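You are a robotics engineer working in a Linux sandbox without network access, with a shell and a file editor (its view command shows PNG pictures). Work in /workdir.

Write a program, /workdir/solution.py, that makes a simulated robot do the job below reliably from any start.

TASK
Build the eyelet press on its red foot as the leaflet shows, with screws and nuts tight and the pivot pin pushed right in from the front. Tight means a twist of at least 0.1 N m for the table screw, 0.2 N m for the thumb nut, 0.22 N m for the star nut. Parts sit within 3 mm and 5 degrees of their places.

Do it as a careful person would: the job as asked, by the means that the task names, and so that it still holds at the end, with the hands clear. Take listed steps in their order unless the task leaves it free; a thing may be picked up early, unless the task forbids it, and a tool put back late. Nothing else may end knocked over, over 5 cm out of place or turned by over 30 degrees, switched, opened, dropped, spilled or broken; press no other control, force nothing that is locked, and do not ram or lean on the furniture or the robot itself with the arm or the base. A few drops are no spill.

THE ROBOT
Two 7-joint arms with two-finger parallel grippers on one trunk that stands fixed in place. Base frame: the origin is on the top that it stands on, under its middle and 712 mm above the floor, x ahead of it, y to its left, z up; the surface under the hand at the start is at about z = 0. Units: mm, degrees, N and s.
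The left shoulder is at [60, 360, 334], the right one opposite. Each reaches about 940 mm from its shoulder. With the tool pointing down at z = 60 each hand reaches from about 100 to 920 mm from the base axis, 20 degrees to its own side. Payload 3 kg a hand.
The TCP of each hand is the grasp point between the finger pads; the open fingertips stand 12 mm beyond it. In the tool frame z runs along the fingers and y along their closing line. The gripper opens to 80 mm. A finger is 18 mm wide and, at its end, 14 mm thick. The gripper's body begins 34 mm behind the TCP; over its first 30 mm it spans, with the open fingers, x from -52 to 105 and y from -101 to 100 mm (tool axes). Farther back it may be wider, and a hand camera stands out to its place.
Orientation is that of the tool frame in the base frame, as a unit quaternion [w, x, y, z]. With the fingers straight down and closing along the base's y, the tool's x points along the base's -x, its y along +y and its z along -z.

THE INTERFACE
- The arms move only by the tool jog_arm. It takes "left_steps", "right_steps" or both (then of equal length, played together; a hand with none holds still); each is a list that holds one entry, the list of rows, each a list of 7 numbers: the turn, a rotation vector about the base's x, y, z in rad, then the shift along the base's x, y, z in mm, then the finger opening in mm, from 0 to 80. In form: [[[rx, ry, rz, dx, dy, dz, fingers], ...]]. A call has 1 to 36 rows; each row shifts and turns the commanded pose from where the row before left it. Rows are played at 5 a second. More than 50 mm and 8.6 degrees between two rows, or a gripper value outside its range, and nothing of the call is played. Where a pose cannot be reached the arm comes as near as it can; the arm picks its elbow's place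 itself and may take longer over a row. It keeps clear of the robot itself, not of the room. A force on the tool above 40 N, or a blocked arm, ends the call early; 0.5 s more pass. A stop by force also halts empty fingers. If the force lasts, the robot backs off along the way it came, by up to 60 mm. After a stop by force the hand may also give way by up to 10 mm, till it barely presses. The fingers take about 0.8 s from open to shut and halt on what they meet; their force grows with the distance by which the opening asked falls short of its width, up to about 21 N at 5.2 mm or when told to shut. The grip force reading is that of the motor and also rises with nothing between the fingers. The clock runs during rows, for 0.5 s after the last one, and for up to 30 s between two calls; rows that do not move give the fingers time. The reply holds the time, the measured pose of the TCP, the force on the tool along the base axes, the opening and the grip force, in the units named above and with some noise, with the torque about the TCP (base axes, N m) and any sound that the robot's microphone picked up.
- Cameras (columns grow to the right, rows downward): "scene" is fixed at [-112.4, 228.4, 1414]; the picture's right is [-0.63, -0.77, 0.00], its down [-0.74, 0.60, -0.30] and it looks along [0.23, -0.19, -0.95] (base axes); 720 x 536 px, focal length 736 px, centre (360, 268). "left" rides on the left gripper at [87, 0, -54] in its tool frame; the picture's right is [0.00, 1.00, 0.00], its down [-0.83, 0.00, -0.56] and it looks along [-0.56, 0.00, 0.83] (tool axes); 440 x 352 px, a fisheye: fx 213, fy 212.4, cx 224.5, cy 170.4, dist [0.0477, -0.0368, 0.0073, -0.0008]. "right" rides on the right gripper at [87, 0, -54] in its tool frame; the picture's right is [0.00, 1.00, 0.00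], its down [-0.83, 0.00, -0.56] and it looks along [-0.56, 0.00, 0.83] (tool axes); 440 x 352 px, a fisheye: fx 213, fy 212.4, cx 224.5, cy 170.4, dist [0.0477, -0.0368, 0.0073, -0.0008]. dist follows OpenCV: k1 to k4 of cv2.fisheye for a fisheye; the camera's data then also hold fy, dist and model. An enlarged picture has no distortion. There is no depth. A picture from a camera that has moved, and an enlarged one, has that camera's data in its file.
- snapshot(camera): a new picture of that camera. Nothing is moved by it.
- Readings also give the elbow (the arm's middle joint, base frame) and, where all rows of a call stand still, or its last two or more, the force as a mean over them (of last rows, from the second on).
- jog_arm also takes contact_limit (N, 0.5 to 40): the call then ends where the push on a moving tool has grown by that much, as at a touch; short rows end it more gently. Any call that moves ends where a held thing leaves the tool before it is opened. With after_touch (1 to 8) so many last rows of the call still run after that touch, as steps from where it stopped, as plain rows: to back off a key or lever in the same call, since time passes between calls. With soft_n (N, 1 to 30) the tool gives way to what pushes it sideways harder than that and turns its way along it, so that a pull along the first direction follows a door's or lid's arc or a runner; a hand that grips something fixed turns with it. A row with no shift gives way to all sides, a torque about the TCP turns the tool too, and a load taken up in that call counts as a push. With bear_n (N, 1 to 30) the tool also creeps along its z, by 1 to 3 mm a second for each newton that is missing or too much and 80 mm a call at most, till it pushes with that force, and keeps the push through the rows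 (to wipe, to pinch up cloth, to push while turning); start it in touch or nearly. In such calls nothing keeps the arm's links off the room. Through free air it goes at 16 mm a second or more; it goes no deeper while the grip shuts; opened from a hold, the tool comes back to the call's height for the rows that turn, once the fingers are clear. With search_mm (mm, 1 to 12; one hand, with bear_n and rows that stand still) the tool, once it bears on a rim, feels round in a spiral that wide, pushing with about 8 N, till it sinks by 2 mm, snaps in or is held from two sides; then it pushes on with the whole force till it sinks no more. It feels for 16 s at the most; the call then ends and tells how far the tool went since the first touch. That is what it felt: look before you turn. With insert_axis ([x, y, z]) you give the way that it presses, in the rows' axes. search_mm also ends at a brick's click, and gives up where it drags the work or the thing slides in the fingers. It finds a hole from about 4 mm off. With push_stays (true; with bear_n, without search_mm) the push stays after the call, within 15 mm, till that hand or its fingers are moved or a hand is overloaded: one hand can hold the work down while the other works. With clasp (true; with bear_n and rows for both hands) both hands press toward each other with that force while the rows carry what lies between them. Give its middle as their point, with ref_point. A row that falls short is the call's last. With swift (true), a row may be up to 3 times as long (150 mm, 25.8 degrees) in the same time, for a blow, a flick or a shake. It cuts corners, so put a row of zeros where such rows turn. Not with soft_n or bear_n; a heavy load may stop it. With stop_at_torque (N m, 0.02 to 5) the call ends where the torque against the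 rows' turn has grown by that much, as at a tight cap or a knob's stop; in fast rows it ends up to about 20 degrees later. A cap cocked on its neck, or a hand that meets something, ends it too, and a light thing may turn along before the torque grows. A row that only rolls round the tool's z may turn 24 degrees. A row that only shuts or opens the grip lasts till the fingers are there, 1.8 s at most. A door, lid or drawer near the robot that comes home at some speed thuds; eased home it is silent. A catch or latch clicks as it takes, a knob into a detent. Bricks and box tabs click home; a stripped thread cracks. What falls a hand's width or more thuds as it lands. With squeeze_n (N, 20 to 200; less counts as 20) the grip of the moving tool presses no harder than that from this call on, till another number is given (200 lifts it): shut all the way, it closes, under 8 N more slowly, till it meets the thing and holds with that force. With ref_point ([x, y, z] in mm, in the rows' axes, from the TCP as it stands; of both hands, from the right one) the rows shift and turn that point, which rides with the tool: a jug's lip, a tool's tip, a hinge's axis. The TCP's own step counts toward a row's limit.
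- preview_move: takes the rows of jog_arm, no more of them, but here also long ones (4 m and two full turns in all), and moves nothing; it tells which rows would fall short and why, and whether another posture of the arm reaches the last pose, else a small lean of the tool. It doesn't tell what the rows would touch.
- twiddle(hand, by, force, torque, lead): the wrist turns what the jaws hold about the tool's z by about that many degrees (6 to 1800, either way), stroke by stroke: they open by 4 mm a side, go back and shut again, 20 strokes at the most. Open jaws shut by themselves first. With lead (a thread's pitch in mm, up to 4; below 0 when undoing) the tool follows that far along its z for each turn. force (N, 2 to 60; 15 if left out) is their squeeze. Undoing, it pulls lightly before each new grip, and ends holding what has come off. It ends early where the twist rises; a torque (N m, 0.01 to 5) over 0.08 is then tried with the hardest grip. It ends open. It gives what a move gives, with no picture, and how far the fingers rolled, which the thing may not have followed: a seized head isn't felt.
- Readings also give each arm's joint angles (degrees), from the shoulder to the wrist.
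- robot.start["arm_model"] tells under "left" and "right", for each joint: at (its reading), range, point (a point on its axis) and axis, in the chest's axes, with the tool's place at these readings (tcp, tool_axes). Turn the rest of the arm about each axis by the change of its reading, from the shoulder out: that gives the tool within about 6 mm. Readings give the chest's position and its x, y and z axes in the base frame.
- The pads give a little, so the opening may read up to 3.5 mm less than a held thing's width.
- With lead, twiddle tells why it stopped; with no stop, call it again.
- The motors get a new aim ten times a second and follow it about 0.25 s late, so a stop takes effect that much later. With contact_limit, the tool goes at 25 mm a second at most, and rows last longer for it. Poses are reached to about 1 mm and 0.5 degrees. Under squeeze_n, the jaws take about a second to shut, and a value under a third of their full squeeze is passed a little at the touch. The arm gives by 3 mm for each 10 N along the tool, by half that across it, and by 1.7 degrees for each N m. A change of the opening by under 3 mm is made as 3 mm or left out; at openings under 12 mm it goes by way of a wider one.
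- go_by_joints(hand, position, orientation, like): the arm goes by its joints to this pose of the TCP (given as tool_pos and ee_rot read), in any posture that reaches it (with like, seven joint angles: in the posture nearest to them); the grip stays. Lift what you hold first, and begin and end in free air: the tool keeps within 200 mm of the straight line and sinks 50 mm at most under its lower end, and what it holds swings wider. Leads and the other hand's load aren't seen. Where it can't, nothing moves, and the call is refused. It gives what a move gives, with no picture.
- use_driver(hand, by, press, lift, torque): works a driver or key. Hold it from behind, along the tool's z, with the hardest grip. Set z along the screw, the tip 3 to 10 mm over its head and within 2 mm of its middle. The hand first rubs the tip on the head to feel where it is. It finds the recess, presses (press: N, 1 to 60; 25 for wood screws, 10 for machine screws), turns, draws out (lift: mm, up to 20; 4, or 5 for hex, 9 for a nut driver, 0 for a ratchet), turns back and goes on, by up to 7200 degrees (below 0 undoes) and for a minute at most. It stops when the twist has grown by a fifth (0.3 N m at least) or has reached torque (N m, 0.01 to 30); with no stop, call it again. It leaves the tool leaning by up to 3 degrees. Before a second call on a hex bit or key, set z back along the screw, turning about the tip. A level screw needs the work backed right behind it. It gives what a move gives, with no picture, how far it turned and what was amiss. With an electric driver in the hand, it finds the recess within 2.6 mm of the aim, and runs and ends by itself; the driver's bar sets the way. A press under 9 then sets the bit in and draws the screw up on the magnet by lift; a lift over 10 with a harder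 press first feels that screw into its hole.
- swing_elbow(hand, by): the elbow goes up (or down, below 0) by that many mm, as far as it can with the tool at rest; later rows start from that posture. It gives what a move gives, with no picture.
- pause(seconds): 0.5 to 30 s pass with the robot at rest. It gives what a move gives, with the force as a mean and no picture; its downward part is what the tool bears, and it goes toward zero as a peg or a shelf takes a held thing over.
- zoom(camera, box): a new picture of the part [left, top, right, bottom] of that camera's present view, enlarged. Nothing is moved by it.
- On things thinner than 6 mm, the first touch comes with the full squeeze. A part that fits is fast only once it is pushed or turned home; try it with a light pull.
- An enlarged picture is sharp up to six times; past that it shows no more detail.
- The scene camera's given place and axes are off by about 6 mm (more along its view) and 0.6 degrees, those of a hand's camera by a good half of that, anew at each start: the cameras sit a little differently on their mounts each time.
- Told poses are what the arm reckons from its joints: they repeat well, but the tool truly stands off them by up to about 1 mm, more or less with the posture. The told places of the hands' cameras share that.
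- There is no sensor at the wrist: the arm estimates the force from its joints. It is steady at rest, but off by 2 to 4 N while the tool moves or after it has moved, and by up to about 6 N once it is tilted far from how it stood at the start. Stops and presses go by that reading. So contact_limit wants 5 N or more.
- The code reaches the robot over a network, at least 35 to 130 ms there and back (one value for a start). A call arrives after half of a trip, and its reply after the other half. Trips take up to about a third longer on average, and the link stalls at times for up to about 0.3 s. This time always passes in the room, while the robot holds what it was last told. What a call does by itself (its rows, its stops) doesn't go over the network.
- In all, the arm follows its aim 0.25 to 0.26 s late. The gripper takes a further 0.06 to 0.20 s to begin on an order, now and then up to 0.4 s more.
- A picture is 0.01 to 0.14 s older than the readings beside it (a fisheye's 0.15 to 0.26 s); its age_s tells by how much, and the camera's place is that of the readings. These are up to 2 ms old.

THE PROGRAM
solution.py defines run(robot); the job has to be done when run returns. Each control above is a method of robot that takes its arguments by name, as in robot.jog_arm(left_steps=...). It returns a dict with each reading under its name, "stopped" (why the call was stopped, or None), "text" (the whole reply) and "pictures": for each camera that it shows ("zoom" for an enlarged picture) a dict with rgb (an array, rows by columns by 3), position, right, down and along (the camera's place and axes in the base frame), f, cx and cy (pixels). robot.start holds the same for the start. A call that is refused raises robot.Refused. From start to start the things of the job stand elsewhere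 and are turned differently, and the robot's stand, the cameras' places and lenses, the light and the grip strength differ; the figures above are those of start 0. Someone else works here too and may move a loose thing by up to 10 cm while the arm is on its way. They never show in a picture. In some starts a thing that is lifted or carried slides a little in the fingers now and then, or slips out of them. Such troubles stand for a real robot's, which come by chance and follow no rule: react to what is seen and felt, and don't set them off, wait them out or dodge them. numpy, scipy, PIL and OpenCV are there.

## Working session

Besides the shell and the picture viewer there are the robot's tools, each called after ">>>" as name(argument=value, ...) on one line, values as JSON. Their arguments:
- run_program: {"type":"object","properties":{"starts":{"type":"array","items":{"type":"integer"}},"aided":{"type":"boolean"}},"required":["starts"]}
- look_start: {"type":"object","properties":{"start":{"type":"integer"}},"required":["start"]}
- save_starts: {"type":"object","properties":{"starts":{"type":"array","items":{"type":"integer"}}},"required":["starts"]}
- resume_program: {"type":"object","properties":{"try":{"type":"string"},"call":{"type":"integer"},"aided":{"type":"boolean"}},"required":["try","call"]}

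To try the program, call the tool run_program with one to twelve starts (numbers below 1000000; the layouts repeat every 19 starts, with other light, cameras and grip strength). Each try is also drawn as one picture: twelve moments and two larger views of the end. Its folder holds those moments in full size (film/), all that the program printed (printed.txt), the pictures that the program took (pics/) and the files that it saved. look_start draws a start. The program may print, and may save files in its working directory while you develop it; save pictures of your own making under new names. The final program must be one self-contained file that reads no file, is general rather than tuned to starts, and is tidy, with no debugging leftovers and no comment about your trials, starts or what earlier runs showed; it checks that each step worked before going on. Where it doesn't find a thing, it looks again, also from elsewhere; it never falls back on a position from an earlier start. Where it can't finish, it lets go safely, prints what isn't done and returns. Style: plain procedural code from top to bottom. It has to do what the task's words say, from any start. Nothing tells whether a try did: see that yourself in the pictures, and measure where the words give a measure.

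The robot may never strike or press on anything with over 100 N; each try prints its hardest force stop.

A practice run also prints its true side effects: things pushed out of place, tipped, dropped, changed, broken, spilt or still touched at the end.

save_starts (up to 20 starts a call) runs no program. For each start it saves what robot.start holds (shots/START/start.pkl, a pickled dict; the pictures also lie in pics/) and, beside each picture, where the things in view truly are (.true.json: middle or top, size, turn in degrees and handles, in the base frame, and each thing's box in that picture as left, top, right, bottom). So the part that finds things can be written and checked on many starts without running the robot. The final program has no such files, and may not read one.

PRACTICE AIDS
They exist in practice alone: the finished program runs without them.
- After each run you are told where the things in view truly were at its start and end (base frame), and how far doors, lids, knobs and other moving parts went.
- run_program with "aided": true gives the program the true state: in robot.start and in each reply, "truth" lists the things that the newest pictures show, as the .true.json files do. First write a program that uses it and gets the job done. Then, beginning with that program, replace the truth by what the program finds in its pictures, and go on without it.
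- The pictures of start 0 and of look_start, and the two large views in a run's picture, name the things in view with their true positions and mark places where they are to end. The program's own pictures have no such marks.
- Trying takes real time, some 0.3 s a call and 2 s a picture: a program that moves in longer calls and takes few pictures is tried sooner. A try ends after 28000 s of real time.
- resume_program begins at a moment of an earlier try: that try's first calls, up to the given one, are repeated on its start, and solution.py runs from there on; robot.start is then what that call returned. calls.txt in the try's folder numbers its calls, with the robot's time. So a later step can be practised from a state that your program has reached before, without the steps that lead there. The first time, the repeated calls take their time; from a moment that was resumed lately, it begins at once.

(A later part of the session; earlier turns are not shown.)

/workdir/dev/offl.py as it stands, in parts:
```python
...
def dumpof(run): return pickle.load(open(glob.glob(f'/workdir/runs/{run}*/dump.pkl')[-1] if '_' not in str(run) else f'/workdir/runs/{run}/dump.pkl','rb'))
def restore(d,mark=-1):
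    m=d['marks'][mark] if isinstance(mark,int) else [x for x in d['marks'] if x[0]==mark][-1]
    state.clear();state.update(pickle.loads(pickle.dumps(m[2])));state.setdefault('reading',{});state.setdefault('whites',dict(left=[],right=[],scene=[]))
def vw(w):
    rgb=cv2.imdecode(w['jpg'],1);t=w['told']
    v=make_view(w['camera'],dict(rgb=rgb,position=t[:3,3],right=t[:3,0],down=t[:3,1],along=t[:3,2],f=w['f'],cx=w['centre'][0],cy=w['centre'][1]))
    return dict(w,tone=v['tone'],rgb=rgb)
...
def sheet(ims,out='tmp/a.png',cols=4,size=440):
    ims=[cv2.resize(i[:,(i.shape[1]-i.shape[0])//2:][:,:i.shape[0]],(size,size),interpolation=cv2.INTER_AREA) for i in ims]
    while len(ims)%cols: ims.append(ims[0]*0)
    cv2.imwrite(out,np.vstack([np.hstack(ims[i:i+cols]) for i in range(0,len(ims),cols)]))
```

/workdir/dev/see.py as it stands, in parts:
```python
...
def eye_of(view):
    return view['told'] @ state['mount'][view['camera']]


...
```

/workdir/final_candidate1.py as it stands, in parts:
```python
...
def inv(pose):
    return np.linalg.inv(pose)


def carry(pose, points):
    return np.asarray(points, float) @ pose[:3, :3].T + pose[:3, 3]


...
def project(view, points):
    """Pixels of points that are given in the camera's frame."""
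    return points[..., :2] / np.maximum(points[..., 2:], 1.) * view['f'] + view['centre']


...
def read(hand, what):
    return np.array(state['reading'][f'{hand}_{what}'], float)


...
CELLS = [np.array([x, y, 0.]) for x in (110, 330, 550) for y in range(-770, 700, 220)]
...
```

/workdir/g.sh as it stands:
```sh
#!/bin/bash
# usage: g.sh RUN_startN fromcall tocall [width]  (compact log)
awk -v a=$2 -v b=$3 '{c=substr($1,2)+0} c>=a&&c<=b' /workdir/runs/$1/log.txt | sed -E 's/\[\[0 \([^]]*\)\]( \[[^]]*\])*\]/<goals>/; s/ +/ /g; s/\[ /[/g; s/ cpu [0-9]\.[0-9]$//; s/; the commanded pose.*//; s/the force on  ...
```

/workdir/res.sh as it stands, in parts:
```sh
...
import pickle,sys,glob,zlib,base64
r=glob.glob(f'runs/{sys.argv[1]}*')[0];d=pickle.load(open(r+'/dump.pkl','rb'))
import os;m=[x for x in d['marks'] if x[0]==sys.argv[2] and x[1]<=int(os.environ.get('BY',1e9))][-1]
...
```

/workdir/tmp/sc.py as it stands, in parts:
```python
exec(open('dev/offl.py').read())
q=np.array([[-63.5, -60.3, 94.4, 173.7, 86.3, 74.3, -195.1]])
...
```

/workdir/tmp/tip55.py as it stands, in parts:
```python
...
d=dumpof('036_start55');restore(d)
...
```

View /workdir/runs/065_start115/film.png

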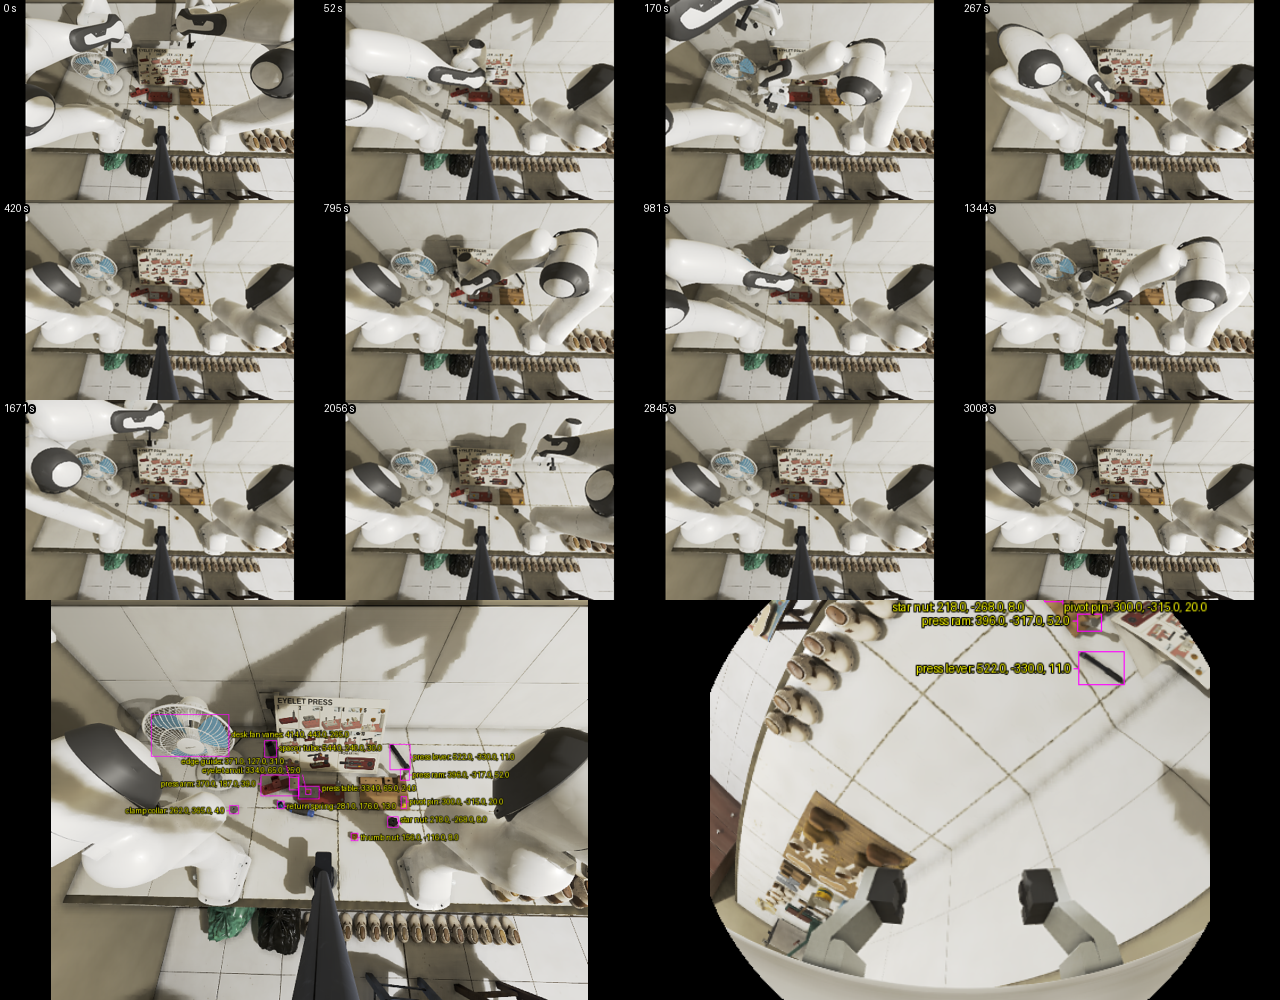

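```bash
cd /workdir && cat dev/find.py dev/see.py; cat > tmp/crop.py <<'E'
exec(open('dev/offl.py').read())
r=glob.glob(f'runs/{sys.argv[1]}*')[0][5:];d=dumpof(r);restore(d)
a,b=int(sys.argv[2]),int(sys.argv[3]);p=np.array([float(x) for x in sys.argv[4].split(',')]);R=float(sys.argv[5]) if len(sys.argv)>5 else 70
ims=[]
for w in d['views']:
    if a<=w['call']<=b:
        v=vw(w);c=carry(inv(eye_of(v)),p)
        if c[2]<20: continue
        u=project(v,c[None])[0];h,wd=v['rgb'].shape[:2]
        if 10<u[0]<wd-10 and 10<u[1]<h-10:
            s=int(R*v['f']/c[2]);im=cv2.getRectSubPix((255*(v['rgb']/255.)**.7).astype(np.uint8)[:,:,::-1],(2*s,2*s),tuple(map(float,u)))
            im=cv2.resize(im,(400,400),interpolation=cv2.INTER_CUBIC);cv2.putText(im,'%s %d c%d'%(v['camera'],w['n'],w['call']),(5,15),0,.5,(255,0,255),1);ims.append(im)
print(len(ims))
sheet(ims[:int(os.environ.get('N',8))],cols=4,size=360)
E
python tmp/crop.py 065_start115 1035 1120 371,127,31
```

```text
CORNERS = unit(np.array([[x, y, z] for x in (-1, 0, 1) for y in (-1, 0, 1) for z in (-1, 0, 1) if 0 < x * x + y * y + z * z < 3.]))


def robot_solids(camera):
    """The planes and bounding balls of the robot's parts, as things that hide."""
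    balls = np.concatenate([STAND, *[arm_balls(hand, read(hand, 'joint angles'))[1][0, :17 if hand == camera else None] for hand in HANDS]])
    planes = np.dstack([np.tile(CORNERS, (len(balls), 1, 1)), -balls[:, :3] @ CORNERS.T - balls[:, 3:]])
    for hand in HANDS:
        boxes = hand_boxes(float(read(hand, 'width')))
        for low, high in np.r_[boxes[:4 if hand == camera else None], boxes[:3] * [1, -1, 1]]:
            middle, half = (low + high) / 2, np.abs(high - low) / 2 + .7
            planes = np.r_[planes, [np.c_[CORNERS, -CORNERS @ middle - np.abs(CORNERS) @ half] @ inv(tool(hand))]]
            balls = np.r_[balls, [[*carry(tool(hand), middle), np.linalg.norm(half)]]]
    return planes, balls


def look(camera, point, radius):
    """An enlarged picture of a point's surroundings, or None if the camera doesn't have it in view."""
    lens = state['lens'][camera]
    local = carry(inv((tool(camera) if camera in HANDS else np.eye(4)) @ lens['place'] @ state['mount'][camera]), point)
    off = np.arctan2(np.hypot(*local[:2]), local[2])
    if off > 1.2:
        return None
    if lens.get('model') == 'fisheye':
        bent, distance = off * (1 + np.dot(lens['dist'], off ** np.arange(2, 9, 2))), np.linalg.norm(local)
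    else:
        bent, distance = np.tan(off), local[2]
    pixel = lens['f'] * bent * unit(local[:2]) + [lens['cx'], lens['cy']]
    size, half = np.array(lens['rgb'].shape[1::-1]), lens['f'] * min(.8, radius / distance)
    if (pixel < 8 - .5 * half).any() or (pixel > size - 8 + .5 * half).any():
        return None
    box = np.r_[np.maximum(pixel - half, 0), np.minimum(pixel + half, size)]
    try:
        view = make_view(camera, ask('zoom', camera=camera, box=box.tolist())['pictures']['zoom'])
    except state['robot'].Refused:
        return None
    return dict(view, aim=np.array(point, float), robot=robot_solids(camera))


def pictures(camera, point, radius):
    """Like look, as a list that may be empty."""
    view = look(camera, point, radius)
    return [view] if view else []


def regard(camera, name, pose, margin=15):
    """A close picture of a thing, in a list that is empty if the camera doesn't have it in view."""
    ball = ball_of(name, pose)
    return pictures(camera, ball[:3], max(35, ball[3]) + margin)


def all_things():
    return {**state['things'], **{name: tool(hand) @ hold for hand, (name, hold) in state['held'].items()}}


def screened(view, name, pose, things):
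    """The view, with the solids that may hide this thing in it."""
    planes, balls = ([part] for part in view['robot'])
    for other, place in things.items():
        if other != name:
            planes.append(model_of(other)['planes'] @ inv(place))
            balls.append(carry_balls(place[None], model_of(other)['balls'])[0])
    planes, balls, eye = np.concatenate(planes), np.concatenate(balls), eye_of(view)
    own = ball_of(name, pose)
    sight, offsets = own[:3] - eye[:3, 3], balls[:, :3] - eye[:3, 3]
    share = np.clip(offsets @ sight / (sight @ sight), 0, 1)
    near = np.linalg.norm(offsets - share[:, None] * sight, axis=1) < balls[:, 3] + share * own[3]
    near &= (balls[:, 2] < 700) | (np.linalg.norm(offsets, axis=1) > balls[:, 3] + 70)
    return dict(view, blockers=planes[near] @ eye)


def settle(name, pose, views, spread, reaches=None, slack=0., things=None, about=None):
    """Fits a thing's pose to the views; gives it with its score and how much of the thing was in sight.

    The spread is (sideways, height, tilt, yaw), or six numbers in the frame about; slack is that of each camera place.
    """
    views = [screened(view, name, pose, all_things() if things is None else things) for view in views]
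    middle = frame(ball_of(name, pose)[:3]) if about is None else about
    spread = np.array(spread)[[0, 0, 1, 2, 2, 3]] if about is None else spread
    stops = np.unique([np.round(view['told'][:3, 3]) for view in views], axis=0, return_inverse=True)[1].ravel()
    cameras = [inv(eye_of(view)) for view in views]

    def places(x):
        moved = middle @ nudge(x[:6]) @ inv(middle) @ pose
        return moved, [nudge([*x[6 + 3 * stop:9 + 3 * stop], 0, 0, 0]) @ moved for stop in stops]
    x = fit(model_of(name), views, lambda x: [camera @ place for camera, place in zip(cameras, places(x)[1])],
            np.r_[spread, np.full(3 * stops.max() + 3, slack + .01)], reaches)
    moved, seen = places(x)
    colour_share = 0 if about is not None else .3 if things is None else 1
    score, share = np.array([evidence(name, place, view, colour_share) for place, view in zip(seen, views)]).T
    weight = np.where(share > .2, share ** 2, 0)
    return moved, score @ weight / (weight.sum() + .05), weight.sum()


def best_views(pose, views, name):
    """From each camera place, the picture that has the thing nearest its middle."""
    middle, chosen = ball_of(name, pose)[:3], {}
    for view in sorted(views, key=lambda view: -np.linalg.norm(view['aim'] - middle)):
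        pixel = project(view, carry(inv(eye_of(view)), middle))
        if (pixel > 0).all() and (pixel < view['size']).all():
            chosen[tuple(np.round(view['told'][:3, 3]))] = view
    return list(chosen.values())


def overlap(name, pose, things):
    """Whether the thing would lie inside one of the others."""
    for other, place in things.items():
        for a, b, relative in ((name, other, inv(place) @ pose), (other, name, inv(pose) @ place)):
            planes = model_of(b)['planes']
            patch, skin = (-(planes[..., :3] @ carry(relative, points[::1 + len(points) // 300]).T + planes[..., 3:]).max(1).min(0)
                           for points in (model_of(a)['patch'], model_of(a)['skin']))
            if other not in (name, 'tray') and (np.mean(patch > -1) > .4 or {a, b} <= set(SEATS) and np.mean(skin > 2.5) > .04):
                return True
    return False


def candidates(wanted, views, half, step=2., slack=1.5, count=4):
    """Rows of score, name and pose for the likeliest few of each wanted (name, resting pose, yaws); the best first."""
    guesses = sorted([(*guess, view) for view in views for guess in suggest(view, half, wanted, step)], key=lambda g: -g[0])
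    names = list(dict.fromkeys(row[0] for row in wanted))
    known, rated = without(all_things(), *names), []
    for name in names:
        spread, checked, tried = (2 * step, 4, 2 if name in LYING else .01, 4), [], []
        for _, _, pose, view in [guess for guess in guesses if guess[1] == name][:10 * count]:
            if pose[0, 3] < BACK_WALL and not overlap(name, pose, known):
                pose, score, sight = settle(name, pose, [view], (step, .1, .01, 3), (5, 3), 0, known)
                checked.append((score * min(1, 2 * sight), pose))
        for _, pose in sorted(checked, key=lambda entry: -entry[0]):
            seen = best_views(pose, views, name)
            if seen and len(tried) < count and not any(alike(pose, other, 12, 20) for other in tried):
                tried.append(pose)
                pose, score, sight = settle(name, pose, seen, spread, (10, 6, 4, 2), slack, known)
                rated.append((score * (.9 + .1 * min(sight, 2)), name, pose))
    return sorted(rated, key=lambda entry: -entry[0])


def find(names, views, half, step=2., slack=1.5):
    """Searches the views for the named things, standing upright, and notes those that it finds. Gives the names of the others."""
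    missing = list(names)
    for score, name, pose in candidates([(name, *row) for name in names for row in UPRIGHT[name]], views, half, step, slack) if names else ():
        if name in missing and score > SURE.get(name, .4) and not overlap(name, pose, without(all_things(), *missing)):
            state['things'][name] = pose
            missing.remove(name)
    return missing
def camera_pose(picture):
    pose = frame(picture['position'])
    pose[:3, :3] = Rotation.from_matrix(np.array([picture[k] for k in ('right', 'down', 'along')]).T).as_matrix()
    return pose


def make_view(camera, picture):
    """A picture with what the searches and fits need of it."""
    tone = cv2.GaussianBlur(np.log(picture['rgb'].astype(np.float32) + 25), (0, 0), .9)
    pixels = tone[::4, ::4].reshape(-1, 3)
    light = pixels.sum(1)
    white = np.median(pixels[(light >= np.quantile(light, .6)) & (light <= np.quantile(light, .95))], axis=0)
    state['whites'][camera].append(white)
    usual = np.median(state['whites'][camera][:30], axis=0)
    white = white if np.ptp(white - usual) < .12 else usual
    grain = np.quantile(np.linalg.norm(tone[::3, 2:] - tone[::3, :-2], axis=2), .35)
    return dict(camera=camera, told=camera_pose(picture), f=picture['f'], centre=np.array([picture['cx'], picture['cy']]), tone=tone,
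                size=np.array(tone.shape[1::-1]), white=white, grain=max(.003, float(grain)))


def eye_of(view):
    return view['told'] @ state['mount'][view['camera']]


def colours_of(view, pixels=None):
    """Lightness, warmth and redness against the picture's white."""
    tone = view['tone'] if pixels is None else view['tone'][pixels[:, 1], pixels[:, 0]]
    return (tone - view['white']) @ np.float32([[1 / 3, 1, .5], [1 / 3, 0, -1], [1 / 3, -1, .5]])


def colour_match(name, colours):
    low, high = np.float32(COLOURS[kind(name)]).T
    off = np.maximum(np.maximum(low - colours, colours - high), 0) / np.float32([.25, .12, .1])
    return np.exp(-.5 * dot(off, off))


def edge_maps(view, spread):
    """How clearly each pixel lies near an edge that runs in each of eight directions."""
    dx, dy = (cv2.Sobel(view['tone'], cv2.CV_32F, *order) / (4 * view['grain']) for order in ((1, 0), (0, 1)))
    xx, yy, xy = dot(dx, dx), dot(dy, dy), dot(dx, dy)
    power = xx + yy
    ridge = power / (power + 60) * (power > .6 * cv2.dilate(power, np.ones((5, 5))))
    double = np.arctan2(2 * xy, xx - yy)
    disk = cv2.getStructuringElement(cv2.MORPH_ELLIPSE, (2 * spread + 1,) * 2)
    maps = [cv2.dilate(ridge * np.clip(2.5 * np.cos(double - np.float32(k * np.pi / 4)) - 1.3, 0, 1), disk) for k in range(8)]
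    return {kind: m - .7 * cv2.blur(m, (12 * spread + 1,) * 2) for kind, m in enumerate(maps)}


def unbounded(view):
    return dict(view, size=view['size'] + 4000, centre=view['centre'] + 2000)


def suggest(view, half, wanted, step):
    """For each (name, resting pose, yaws), the likeliest poses within a square of the top round the view's aim."""
    eye, centre, reach, count = eye_of(view), view['aim'] * [1, 1, 0], 75, int(half / step)
    to_camera, size = inv(eye), 2 * count + 1
    maps = edge_maps(view, int(max(1, round(.75 * step * view['f'] / carry(to_camera, centre)[2]))))
    lens = np.array([[view['f'], 0, view['centre'][0] - .5], [0, view['f'], view['centre'][1] - .5], [0, 0, 1]])
    corner, colours, layers, found = centre - np.array([1, 1, 0]) * (count + reach) * step, colours_of(view), {}, []

    def tally(kinds, points):
        levels = np.round(points[:, 2] / (5 * step)) * 5 * step
        points = points + (points - eye[:3, 3]) * ((levels - points[:, 2]) / (points[:, 2] - eye[2, 3]))[:, None]
        offsets = np.clip(np.round((points - centre)[:, :2] / step).astype(int) + reach, 0, 2 * reach)
        total = np.zeros((size, size), np.float32)
        for kind, level, (i, j) in zip(kinds, levels.tolist(), offsets.tolist()):
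            if (kind, level) not in layers:
                warp = lens @ (to_camera @ np.array([[step, 0, 0, 0], [0, step, 0, 0], [*corner[:2], level, 1]]).T)[:3]
                layers[kind, level] = cv2.warpPerspective(maps[kind], warp, (size + 2 * reach,) * 2,
                                                          flags=cv2.WARP_INVERSE_MAP | cv2.INTER_LINEAR)
            total += layers[kind, level][j:j + size, i:i + size]
        return total / len(points)
    for name, rest, yaws in wanted:
        model = model_of(name)
        maps[name] = cv2.blur(colour_match(name, colours), (3, 3))
        centred = frame(-ball_of(name, rest)[:3] * [1, 1, 0]) @ rest
        probes = model['patch'][np.linspace(0, len(model['patch']) - 1, 10).astype(int)]
        best, best_yaw = np.zeros((2, size, size), np.float32)
        for yaw in yaws:
            pose = frame(centre, yaw) @ centred
            tint = np.minimum(1, 1.5 * tally([name] * 10, carry(pose, probes)))
            if tint.max() < .7:
                continue
            index = in_sight(model, unbounded(view), to_camera @ pose)
            if len(index) < 12:
                continue
            total = np.cumsum(model['weight'][index])
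            index = index[np.searchsorted(total, (np.arange(72) + .5) / 72 * total[-1])]
            points = model['points'][index]
            along = np.subtract(*project(view, carry(to_camera @ pose, [points + model['along'][index], points])))
            kinds = np.round(np.arctan2(-along[:, 0], along[:, 1]) * 8 / np.pi).astype(int) % 8
            votes = tint * tally(kinds.tolist(), carry(pose, points))
            best_yaw[votes > best] = yaw
            best = np.maximum(best, votes)
        peaks = np.argwhere((best == cv2.dilate(best, np.ones((11, 11)))) & (best > max(.14, .75 * best.max())))
        for j, i in sorted(peaks, key=lambda peak: -best[tuple(peak)])[:3]:
            found.append((best[j, i], name, frame(centre + (np.array([i, j, count]) - count) * step, best_yaw[j, i]) @ centred))
    return found


def evidence(name, pose, view, colour_share):
    """How well a picture bears out the thing at this pose, from 0 to 1, and the share of it that is in sight."""
    model, to_camera = model_of(name), inv(eye_of(view)) @ pose
    index = in_sight(model, view, to_camera, view['blockers'])
    patch = carry(to_camera, model['patch'])
    pixels = project(view, patch[~hidden(patch, np.zeros(3), view['blockers'])]).astype(int)
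    pixels = pixels[(pixels >= 0).all(1) & (pixels < view['size']).all(1)]
    if len(index) < 12 or len(pixels) < 12:
        return 0., 0.
    weight = model['weight'][index]
    _, normal, strength = edge_profiles(model, view, to_camera, index, 8)
    peaks = np.where(strength > .8 * cv2.dilate(strength, np.ones((1, 5))), strength ** 2 / (strength ** 2 + 30), 0)
    hits = cv2.dilate(peaks, np.ones((1, 3)))
    support = hits[:, 9] - .5 * hits[:, [1, 3, 15, 17]].mean(1)
    overall = weight @ support / weight.sum()
    facing = weight * (disc(2, sides=8)[:4] @ normal.T) ** 8 / weight.sum()
    weakest = ((facing @ support + .02 * overall) / (facing.sum(1) + .02)).min()
    colour = np.median(colours_of(view, pixels), axis=0)
    share = weight.sum() / model['weight'][in_sight(model, unbounded(view), to_camera)].sum()
    return max(0., overall + weakest) / 2 * (1 - colour_share * (1 - colour_match(name, colour)) if colour_share else 1), share
19
```

View /workdir/tmp/a.png

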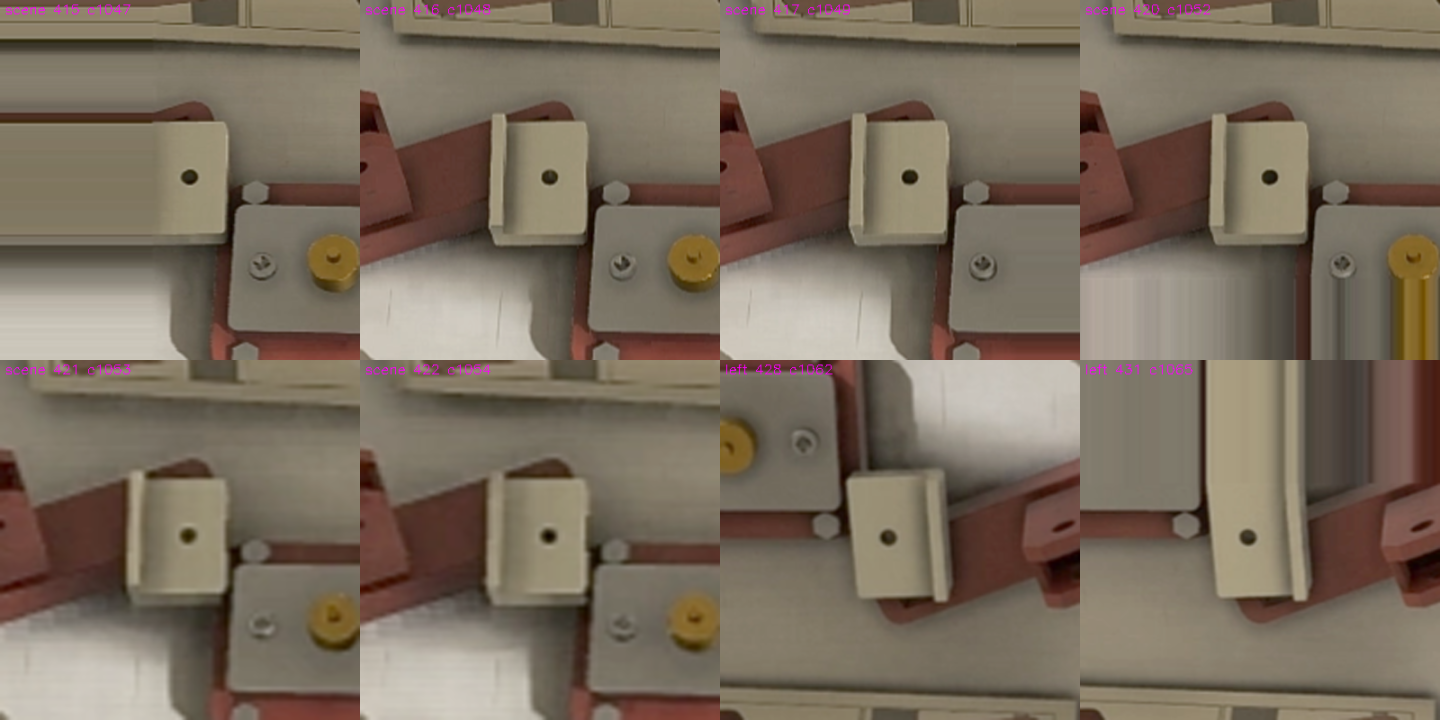

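```bash
cd /workdir && ./g.sh 065_start119 470 1400 220 | grep -E "RESULT|TROUBLE|>|take " | grep -v make_room | head -40; python tmp/crop.py 065_start119 2000 2300 336,-78,28 45
```

```text
[476 505s] take screw2 <left tilt 0 cost 1 1 wait -45 at (412.1 -311.2 35.0 | 26.5 0 0) top [412. -311. 160.]> -> None
[478 512s] > go_by_joints heard: thud / stopped (left hand): the held thing left the tool
[478 512s] bring left <24> 25.00 RAISED Blocked('the left arm was stopped on its way')
[478 512s] TROUBLE mount screw2 the left arm was stopped on its way
[651 717s] RESULT screw2 ('(253.8 3.6 2.8 | -170.4 -81.5 0)', array([264.79, 6.76, 5.68]))
[659 730s] plan_move screw2 <24> 25.00  36 -> <left tilt -82 cost 4 17 wait -45 at (255.7 4.0 13.2 | 9.6 0 0.0) top [256. 4. 158.]> cpu 11.8
[667 753s] take screw2 <left tilt -82 cost 4 17 wait -45 at (255.7 4.0 13.2 | 9.6 0 0.0) top [256. 4. 158.]> RAISED Trouble('the screw2 is not where it was')
[667 753s] TROUBLE mount screw2 the screw2 is not where it was
[836 960s] RESULT screw2 ('(158.7 -178.0 2.8 | -99.2 -81.5 0)', array([161.79, -166.94, 5.68]))
[843 981s] TROUBLE mount screw2 no way to take the screw2
[1022 1225s] RESULT screw2 ('(284.7 76.9 2.8 | -92.4 -81.5 0)', array([285.47, 88. , 5.68]))
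[1029 1246s] plan_move screw2 <32> {limit=36 anyhow=True} -> <right tilt 33 cost 3 24 wait -45 at (288.4 90.5 15.4 | -150.0 15.0 0) top [288. 90. 160.]>
[1029 1246s] plan_move screw2 <24> 25.00  36 -> <right tilt 81 cost 3 17 wait -45 at (140.7 89.1 13.2 | 87.6 0 0) top [141. 89. 158.]> cpu 18.6
[1033 1278s] take screw2 <right tilt 33 cost 3 24 wait -45 at (288.4 90.5 15.4 | -150.0 15.0 0) top [288. 90. 160.]> RAISED Trouble('the screw2 is not where it was')
[1033 1278s] TROUBLE mount screw2 the screw2 is not where it was
[1209 1485s] RESULT screw2 ('(269.7 102.2 2.8 | 161.4 -81.5 0)', array([280.48, 97.41, 5.68]))
[1216 1504s] plan_move screw2 <32> {limit=36 anyhow=True} -> <right tilt 21 cost 4 22 wait -45 at (280.0 97.8 13.2 | -130.0 0 0.0) top [280. 98. 158.]>
[1216 1504s] plan_move screw2 <24> 25.00  36 -> <right tilt -82 cost 1 14 wait -45 at (168.9 95.9 13.2 | 161.4 0 0) top [169. 96. 158.]> cpu 14.2
[1220 1532s] take screw2 <right tilt 21 cost 4 22 wait -45 at (280.0 97.8 13.2 | -130.0 0 0.0) top [280. 98. 158.]> RAISED Trouble('the screw2 is not where it was')
[1220 1532s] TROUBLE mount screw2 the screw2 is not where it was
[1398 1760s] RESULT screw2 ('(601.0 198.0 2.8 | 86.9 -81.5 0)', array([599.97, 186.94, 5.68]))
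9
```

View /workdir/tmp/a.png

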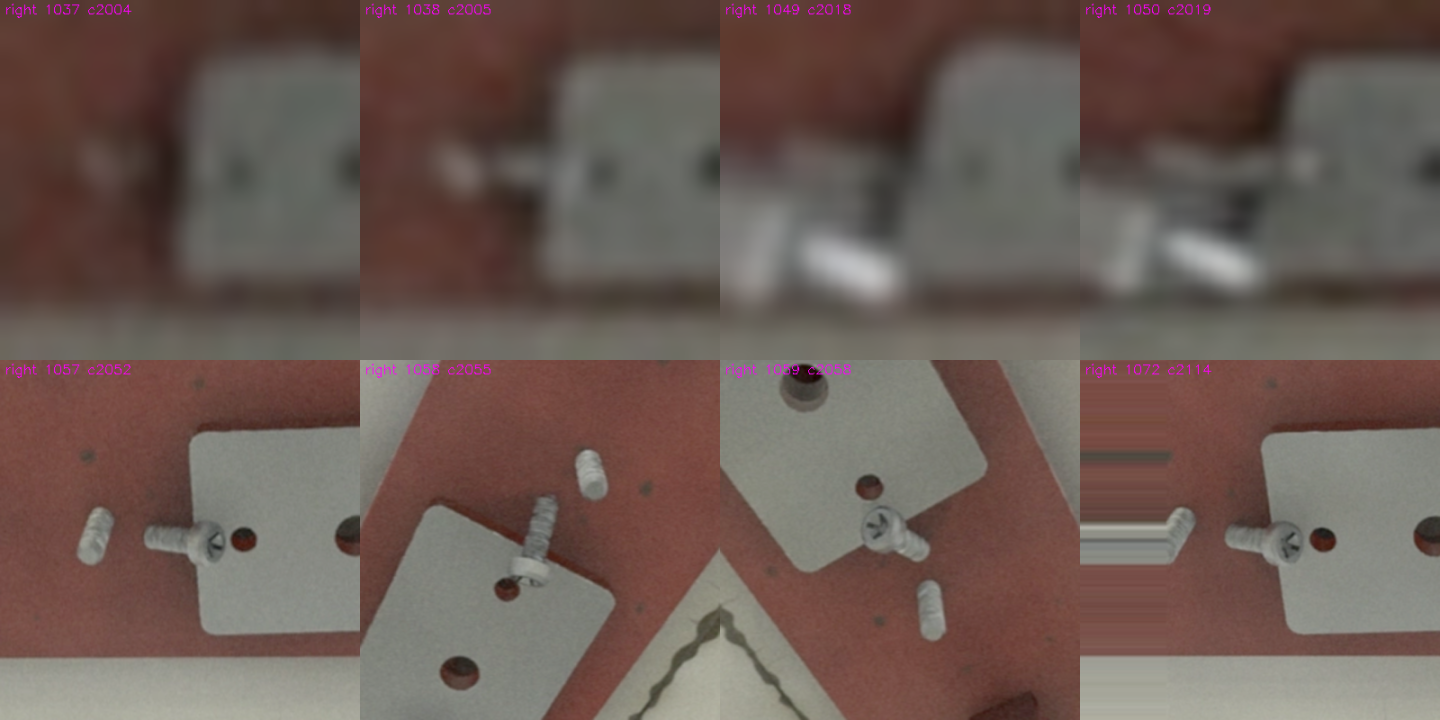

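```bash
cd /workdir && cat > tmp/chg.py <<'E'
exec(open('dev/offl.py').read())
r=glob.glob(f'runs/{sys.argv[1]}*')[0][5:];d=dumpof(r);restore(d)
cells={tuple(c) for c in CELLS}
groups=[]
for w in d['views']:
    if tuple(w['aim']) in cells:
        key=(w['camera'],tuple(np.round(w['told'][:3,3])))
        if not groups or groups[-1][0]!=key: groups.append((key,[]))
        groups[-1][1].append(w)
for k,g in groups[:22]: print(k[0],np.array(k[1]),g[0]['call'],len(g),g[0]['size'],round(g[0]['f']),g[0]['n'])
E
python tmp/chg.py 065_start119
```

```text
scene [  44.  -82. 1067.] 9 18 [720 536] 1527 0
left [276. 291. 601.] 31 11 [440 440] 395 20
left [276.  20. 600.] 46 12 [440 440] 414 33
right [ 277. -190.  599.] 64 12 [440 440] 407 47
right [ 277. -480.  600.] 80 12 [440 440] 441 61
scene [  44.  -82. 1067.] 152 18 [720 536] 1520 94
left [176. 200. 591.] 175 10 [440 440] 406 114
left [176. -70. 592.] 189 11 [440 440] 426 126
right [ 177. -280.  590.] 208 11 [440 440] 444 139
right [ 177. -571.  590.] 223 10 [440 440] 451 152
scene [  44.  -82. 1067.] 307 18 [720 536] 1520 179
left [378. 380. 609.] 329 9 [440 440] 477 199
left [378. 110. 609.] 342 13 [440 440] 484 210
right [ 379. -100.  607.] 361 13 [440 440] 504 225
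right [ 379. -390.  607.] 378 12 [440 440] 458 240
scene [  44.  -82. 1067.] 483 18 [720 536] 1520 271
left [276. 290. 601.] 505 11 [440 440] 387 291
left [277.  20. 601.] 521 12 [440 440] 415 304
right [ 277. -191.  599.] 540 12 [440 440] 427 318
right [ 278. -480.  599.] 556 12 [440 440] 450 332
scene [  44.  -82. 1067.] 673 18 [720 536] 1520 370
left [176. 201. 592.] 696 10 [440 440] 407 390
```

```bash
cd /workdir && cat > tmp/chg.py <<'E'
exec(open('dev/offl.py').read())
r=glob.glob(f'runs/{sys.argv[1]}*')[0][5:];d=dumpof(r);restore(d)
cells={tuple(c) for c in CELLS}
groups=[]
for w in d['views']:
    if tuple(w['aim']) in cells:
        key=(w['camera'],tuple(np.round(w['told'][:3,3])))
        if not groups or groups[-1][0]!=key: groups.append((key,[]))
        groups[-1][1].append(w)
def ortho(g):
    out=np.zeros((660,1540,3),np.float32)
    for w in g:
        v=vw(w);x,y=np.mgrid[-110:110,-110:110];p=np.dstack([x+v['aim'][0],y+v['aim'][1],0*x]).reshape(-1,3)
        u=(project(v,carry(inv(eye_of(v)),p))-.5).reshape(220,220,2).astype(np.float32)
        i,j=int(v['aim'][0]-110),int(v['aim'][1]+770)
        out[i:i+220,j:j+220]=cv2.remap(v['tone'],u,None,cv2.INTER_LINEAR)
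    return out[::-1,::-1]
a,b=ortho(groups[int(sys.argv[2])][1]),ortho(groups[int(sys.argv[3])][1])
df=cv2.GaussianBlur(b-a,(0,0),1.2)
im=np.vstack([np.clip(np.exp(b)-25,0,255)[...,::-1],np.clip(128+df*600,0,255)[...,::-1]]).astype(np.uint8)
cv2.imwrite('tmp/a.png',im)
E
python tmp/chg.py 065_start119 0 15
```

```text
(no output)
```

View /workdir/tmp/a.png

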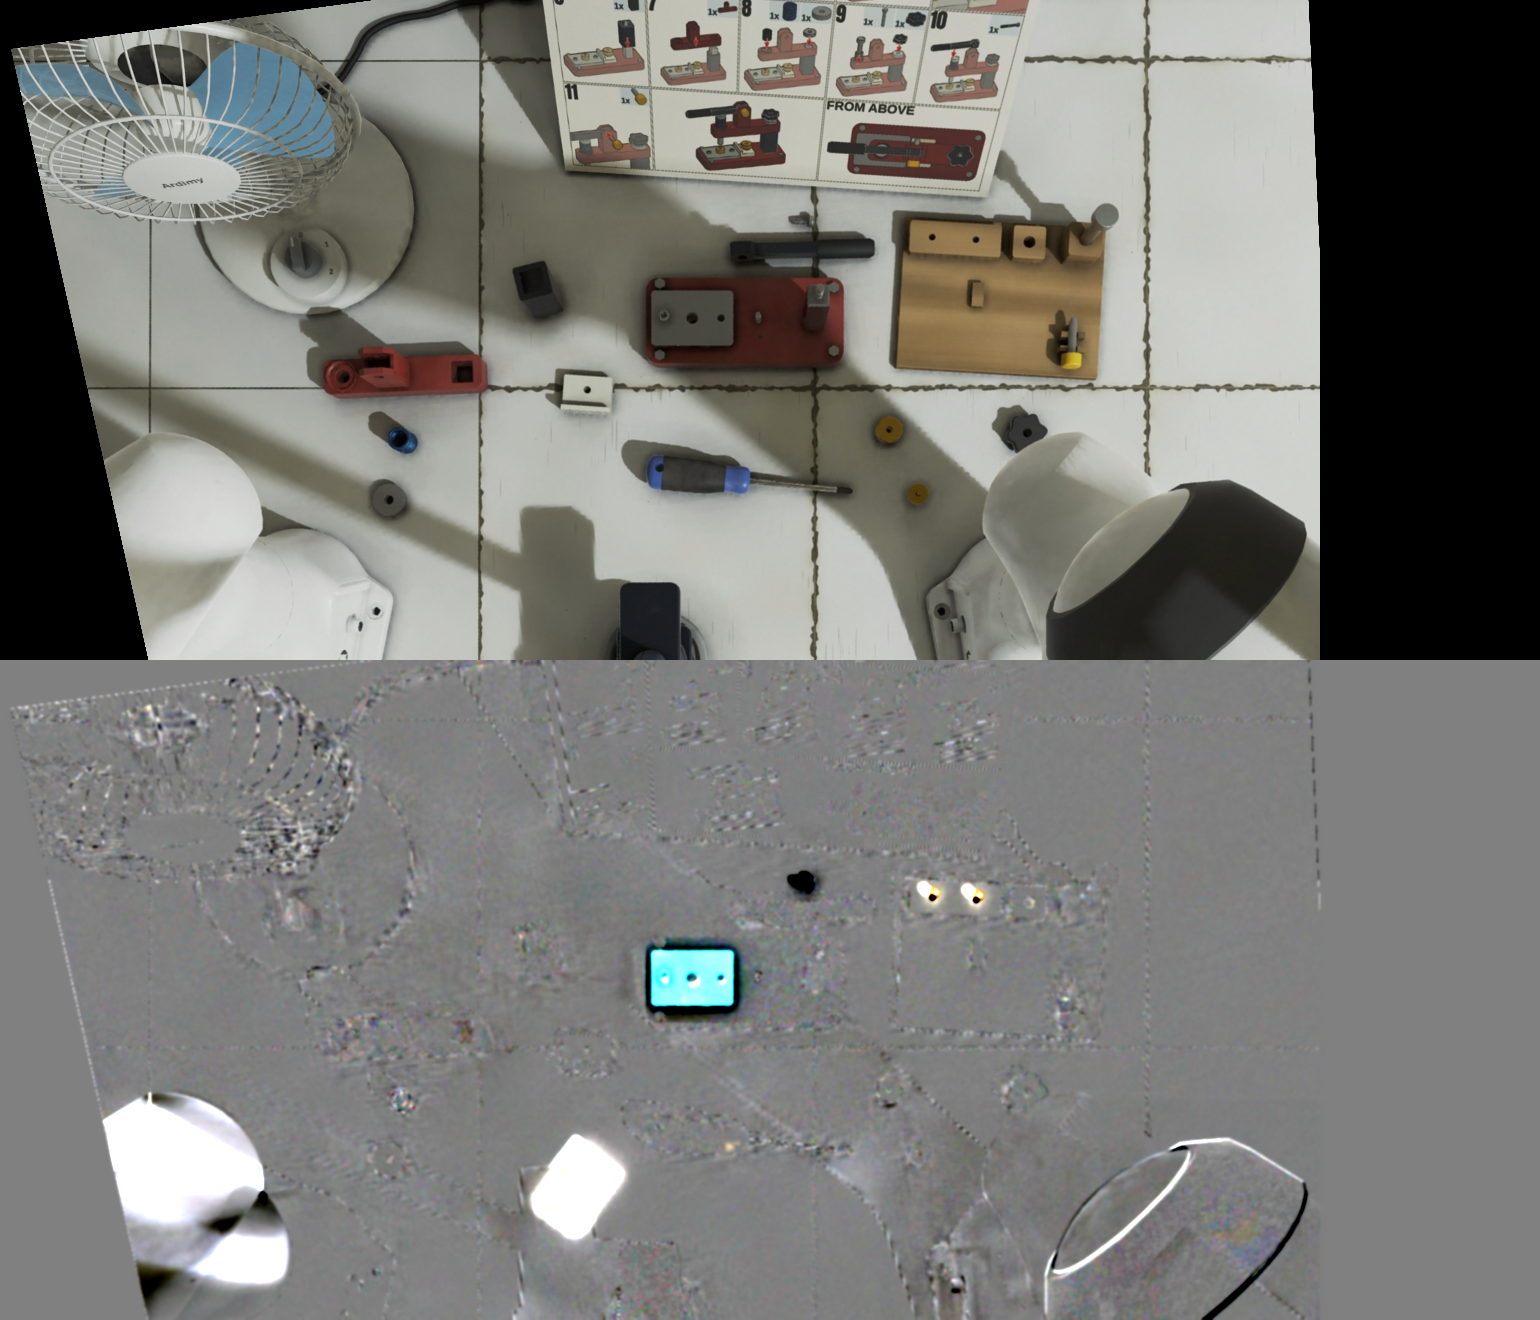

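```bash
cd /workdir && ./g.sh 065_start119 1398 2400 220 | grep -E "RESULT|TROUBLE|>|take |EXAMINE screw2 \[33" | grep -v "make_room\|plan_move" | head -30; echo; ./g.sh 065_start121 470 760 200 | grep -vE "fit (foot|[a-z]+ \[[0-9]+, [0-9]+, [0-9]+)" | head -70
```

```text
[1398 1760s] RESULT screw2 ('(601.0 198.0 2.8 | 86.9 -81.5 0)', array([599.97, 186.94, 5.68]))
[1418 1831s] take screw2 <left tilt -65 cost 16 38 wait -45 at (599.3 186.7 13.2 | -70.0 0 0.0) top [497. 85. 255.]> RAISED Trouble('the screw2 is not where it was')
[1418 1831s] TROUBLE mount screw2 the screw2 is not where it was
[1576 2000s] EXAMINE screw2 [333.63 -63.21 27. ] views 842 844 0.15 (370.4 -17.5 26.8 | 0 0 0) 0.13 (307.3 -19.5 28.0 | 0 0 0)
[1598 2046s] RESULT screw2 ('(438.9 -132.3 2.8 | 81.5 -81.5 0)', array([436.03, -143.35, 5.68]))
[1622 2121s] > jog_arm stopped in row 15 (right hand): the held thing left the tool
[1622 2121s] take lever <right tilt 15 cost 12 28 wait -45 at (404.4 -118.6 19.8 | 92.1 12.6 -0.5) top [404. -119. 165.]> RAISED Blocked('the right hand was stopped: stopped in row 15 (right hand): the held thing left th
[1622 2121s] TROUBLE mount screw2 the right hand was stopped: stopped in row 15 (right hand): the held thing left the tool
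[1725 2188s] RESULT lever ('(406.0 -81.3 14.2 | 92.6 -2.4 -0.4)', array([410.07, -140.14, 13.28]))
[1749 2266s] take lever <right tilt 0 cost 7 27 wait -45 at (406.0 -83.8 27.1 | 92.6 -2.4 -0.4) top [406. -84. 172.]> -> None
[1753 2279s] bring right <65> -> <right tilt 0 cost 5 0 wait -45 at (177.8 140.0 24.9 | -0.2 -1.3 0) top [255. 140. 166.]>
[1754 2283s] > jog_arm stopped in row 16 (right hand): contact
[1759 2293s] set_down right <65> -> None
[1781 2348s] take screw2 <left tilt -21 cost 4 26 wait -45 at (436.2 -143.0 13.2 | -30.0 0 0.0) top [436. -143. 158.]> -> None
[1785 2358s] bring left <65> -> <left tilt -21 cost 1 0 wait -45 at (419.6 60.2 13.0 | 15.0 0.4 0) top [420. 60. 158.]>
[1786 2362s] > jog_arm stopped in row 16 (left hand): contact
[1791 2371s] set_down left <65> -> None
[1848 2470s] EXAMINE screw2 [333.63 -63.21 27. ] views 957 959 0.17 (333.8 -62.2 23.0 | -89.8 0 0) 0.15 (370.5 -17.7 26.8 | 0 0.0 0)
[1870 2517s] RESULT screw2 ('(413.8 69.3 2.8 | 130.1 -81.5 0.4)', array([421.96, 60.14, 5.68]))
[1902 2594s] hand_over left (0.0 0 29.2 | 0 -15.0 180.0) 11 -> None
[1902 2594s] take screw2 <left tilt -66 cost 4 20 wait -45 at (412.7 70.7 15.4 | -49.6 15.0 -0.1) top [413. 71. 160.]> -> None
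[1907 2606s] bring right <24> 25.00 -> <right tilt 15 cost 1 0 wait -45 at (333.7 -63.6 44.6 | 120.2 15.1 0.1) top [334. -64. 170.]>
[1917 2614s] aim right screw2 (0 0 0.0 | 30.0 0 0.0) [0 0 -1.] -> (334.2 -63.7 45.9 | -59.8 -15.2 180.0)
[1918 2616s] > jog_arm stopped in row 5 (right hand): contact
[1919 2628s] > jog_arm the right tool went since the first touch: [1.6, -6.1, -14.1] / stopped in row 5 (right hand): it sank and bears again, or is held from two sides
[1920 2629s] push_home right screw2 (334.2 -63.7 45.9 | -59.8 -15.2 180.0) [0 0 -1.] -> True
[1931 2646s] TROUBLE mount screw2 the screw2 is not in its seat
[2058 2760s] EXAMINE screw2 [333.63 -63.21 27. ] views 1057 1059 0.31 (338.6 -54.0 30.8 | -100.6 81.5 0) 0.28 (334.7 -68.9 13.3 | -89.9 8.3 -1.0)
[2110 2867s] RESULT screw2 ('(167.6 -184.8 22.7 | -166.0 0 -180.0)', array([167.63, -184.75, 11.66]))
[2124 2924s] take screw2 <left tilt 0 cost 7 16 wait 30 at (167.6 -184.8 24.7 | -166.0 0 0) top [245. -185. 166.]> RAISED Trouble('the screw2 is not where it was')

[470 502s] take screw2 <left tilt 0 cost 1 1 wait -45 at (412.4 -302.1 35.0 | 35.2 0 0) top [412. -302. 160.]> -> None
[470 502s] MARK held screw2
[474 511s] fit screw2 [277] hold d [0.14 -0.11 0.17] [0.03 0.32 0 ] score 0.50 sight 0.45
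[475 516s] bring left <24> 25.00 -> <left tilt -0 cost 1 0 wait -45 at (334.0 -62.8 43.0 | 120.0 -0.1 0) top [334. -63. 168.]>
[478 518s] fit screw2 [279] hold d [-0.07 0.01 -5.68] [0. -0.02 0 ] score 0.36 sight 0.46
[478 518s] fit screw2 [279] hold d [0.04 0.01 0.01] [0 0 0.] score 0.31 sight 0.45
[478 518s] SLID screw2 (-0.1 0 -5.7 | 0 0 0)
[478 518s] fit screw2 [278, 279] hold d [-0.05 0.05 0 ] [0 0 0] score 0.36 sight 0.91
[487 526s] fit screw2 [282] hold d [-0.06 -0.01 -0.54] [0. -0.13 0 ] score 0.38 sight 0.46
[487 526s] fit screw2 [281, 282] hold d [-0.13 0 0 ] [0. 0 0.] score 0.44 sight 0.90
[494 533s] aim left screw2 (0.0 0 0.0 | -150.0 0 0.0) [0 0 -1.] -> (334.3 -63.7 37.3 | -60.1 0.1 180.0)
[495 535s] > jog_arm stopped in row 7 (left hand): contact
[495 535s] stuck, left 6.2
[496 539s] pushed, left 6.2
[497 540s] > jog_arm stopped in row 3 (left hand): contact
[497 540s] stuck, left 6.2
[498 544s] pushed, left 6.2
[499 545s] > jog_arm stopped in row 3 (left hand): contact
[499 545s] stuck, left 6.2
[500 549s] pushed, left 6.0
[501 550s] > jog_arm stopped in row 3 (left hand): contact
[501 550s] push_home left screw2 (334.3 -63.7 37.3 | -60.1 0.1 180.0) [0 0 -1.] -> False
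[502 551s] TROUBLE mount screw2 the screw2 did not go home
[514 575s] fit table [284, 285] d [0.01 0.21 0 ] [0 -0.45 -0.24] score 0.81 sight 1.55
[514 575s] MARK mount table
[514 575s] MARK held screw2
[521 588s] fit screw2 [286] hold d [0.08 -0.11 6.07] [0.02 0.08 0 ] score 0.38 sight 0.45
[521 588s] fit screw2 [286] hold d [-0.02 -0.09 0 ] [0.02 -0.01 0 ] score 0.39 sight 0.46
[522 593s] bring left <24> 25.00 -> <left tilt -0 cost 18 0 wait -45 at (334.2 -63.0 37.3 | 120.0 -0.1 0) top [334. -63. 162.]>
[525 594s] fit screw2 [288] hold d [-0.01 -0.01 -0.27] [0. 0.04 0 ] score 0.38 sight 0.46
[525 594s] fit screw2 [287, 288] hold d [-0.28 0.01 -0.01] [0 0 0.] score 0.38 sight 0.91
[532 602s] aim left screw2 (0.0 0 0.0 | -150.0 0 0.0) [0 0 -1.] -> (334.4 -64.1 37.3 | -60.1 0.1 -180.0)
[533 604s] > jog_arm stopped in row 7 (left hand): contact
[533 604s] stuck, left 6.6
[534 608s] pushed, left 6.6
[535 609s] > jog_arm stopped in row 3 (left hand): contact
[535 609s] stuck, left 6.6
[536 613s] pushed, left 6.5
[537 614s] > jog_arm stopped in row 3 (left hand): contact
[537 614s] stuck, left 6.5
[538 618s] pushed, left 6.4
[539 619s] > jog_arm stopped in row 3 (left hand): contact
[539 619s] push_home left screw2 (334.4 -64.1 37.3 | -60.1 0.1 -180.0) [0 0 -1.] -> False
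[540 620s] TROUBLE mount screw2 the screw2 did not go home
[546 635s] fit screw2 [290] hold d [0.09 0.02 5.94] [0 0.06 0 ] score 0.45 sight 0.45
[546 635s] fit screw2 [290] hold d [-0.03 -0.01 -0.01] [0. 0.01 0 ] score 0.38 sight 0.46
[546 635s] SLID screw2 (0.1 0 5.9 | 0 0.1 0)
[547 641s] bring left <64> -> <left tilt -0 cost 33 0 wait -45 at (359.6 80.4 21.3 | -45.0 -0.1 0) top [360. 80. 166.]>
[548 644s] > jog_arm stopped in row 14 (left hand): contact
[553 653s] fit screw2 [291, 292] d [0.53 -0.85 -0.01] [0. 0 0] score 0.52 sight 2.00
[553 653s] set_down left <64> -> None
[652 701s] fit table [369, 370] d [-0.06 0.42 0.17] [0.03 -0.6 -0.23] score 0.76 sight 1.82
[652 701s] MARK mount table
[652 701s] plan_move screw2 <24> 25.00  36 -> <left tilt 0 cost 1 1 wait -45 at (360.8 78.3 27.0 | -29.8 0.1 0) top [361. 78. 172.]>
[660 714s] fit screw2 [371] d [0.12 -0.23 0 ] [0 0 0] score 0.63 sight 1.00
[662 720s] fit screw2 [372] d [-0.48 0.31 -0.01] [0 0 0.] score 0.53 sight 1.00
[667 728s] fit screw2 [373] hold d [-0.13 -0.17 0 ] [0.03 0 0. ] score 0.39 sight 0.45
[669 735s] take screw2 <left tilt 0 cost 1 1 wait -45 at (360.8 78.3 27.0 | -29.8 0.1 0) top [361. 78. 172.]> -> None
[669 735s] MARK held screw2
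[673 743s] fit screw2 [374] hold d [-0.01 -0.04 0.21] [0.01 0.06 0 ] score 0.54 sight 0.40
[674 748s] bring left <24> 25.00 -> <left tilt 0 cost 1 0 wait -45 at (334.0 -63.2 42.9 | 120.0 0.1 0) top [334. -63. 168.]>
[677 750s] fit screw2 [376] hold d [-0.12 -0.03 -5.7 ] [0.01 -0.1 0 ] score 0.44 sight 0.41
[677 750s] fit screw2 [376] hold d [0.05 0.01 0.01] [-0.01 0 0 ] score 0.32 sight 0.45
[677 750s] SLID screw2 (-0.1 0 -5.7 | 0 -0.1 0)
[677 750s] fit screw2 [375, 376] hold d [-0.01 -0.1 0 ] [0.02 0 0 ] score 0.47 sight 0.82
[686 757s] fit screw2 [379] hold d [-0.02 0.04 -0.39] [-0.01 0 0 ] score 0.43 sight 0.41
[686 757s] fit screw2 [378, 379] hold d [-0.25 0.06 -0.01] [-0.01 0 0 ] score 0.40 sight 0.82
[693 765s] aim left screw2 (0.0 0 0.0 | -150.0 0 0.0) [0 0 -1.] -> (334.1 -64.3 37.2 | -60.1 -0.2 180.0)
[694 767s] > jog_arm stopped in row 6 (left hand): contact
[694 767s] stuck, left 9.6
```

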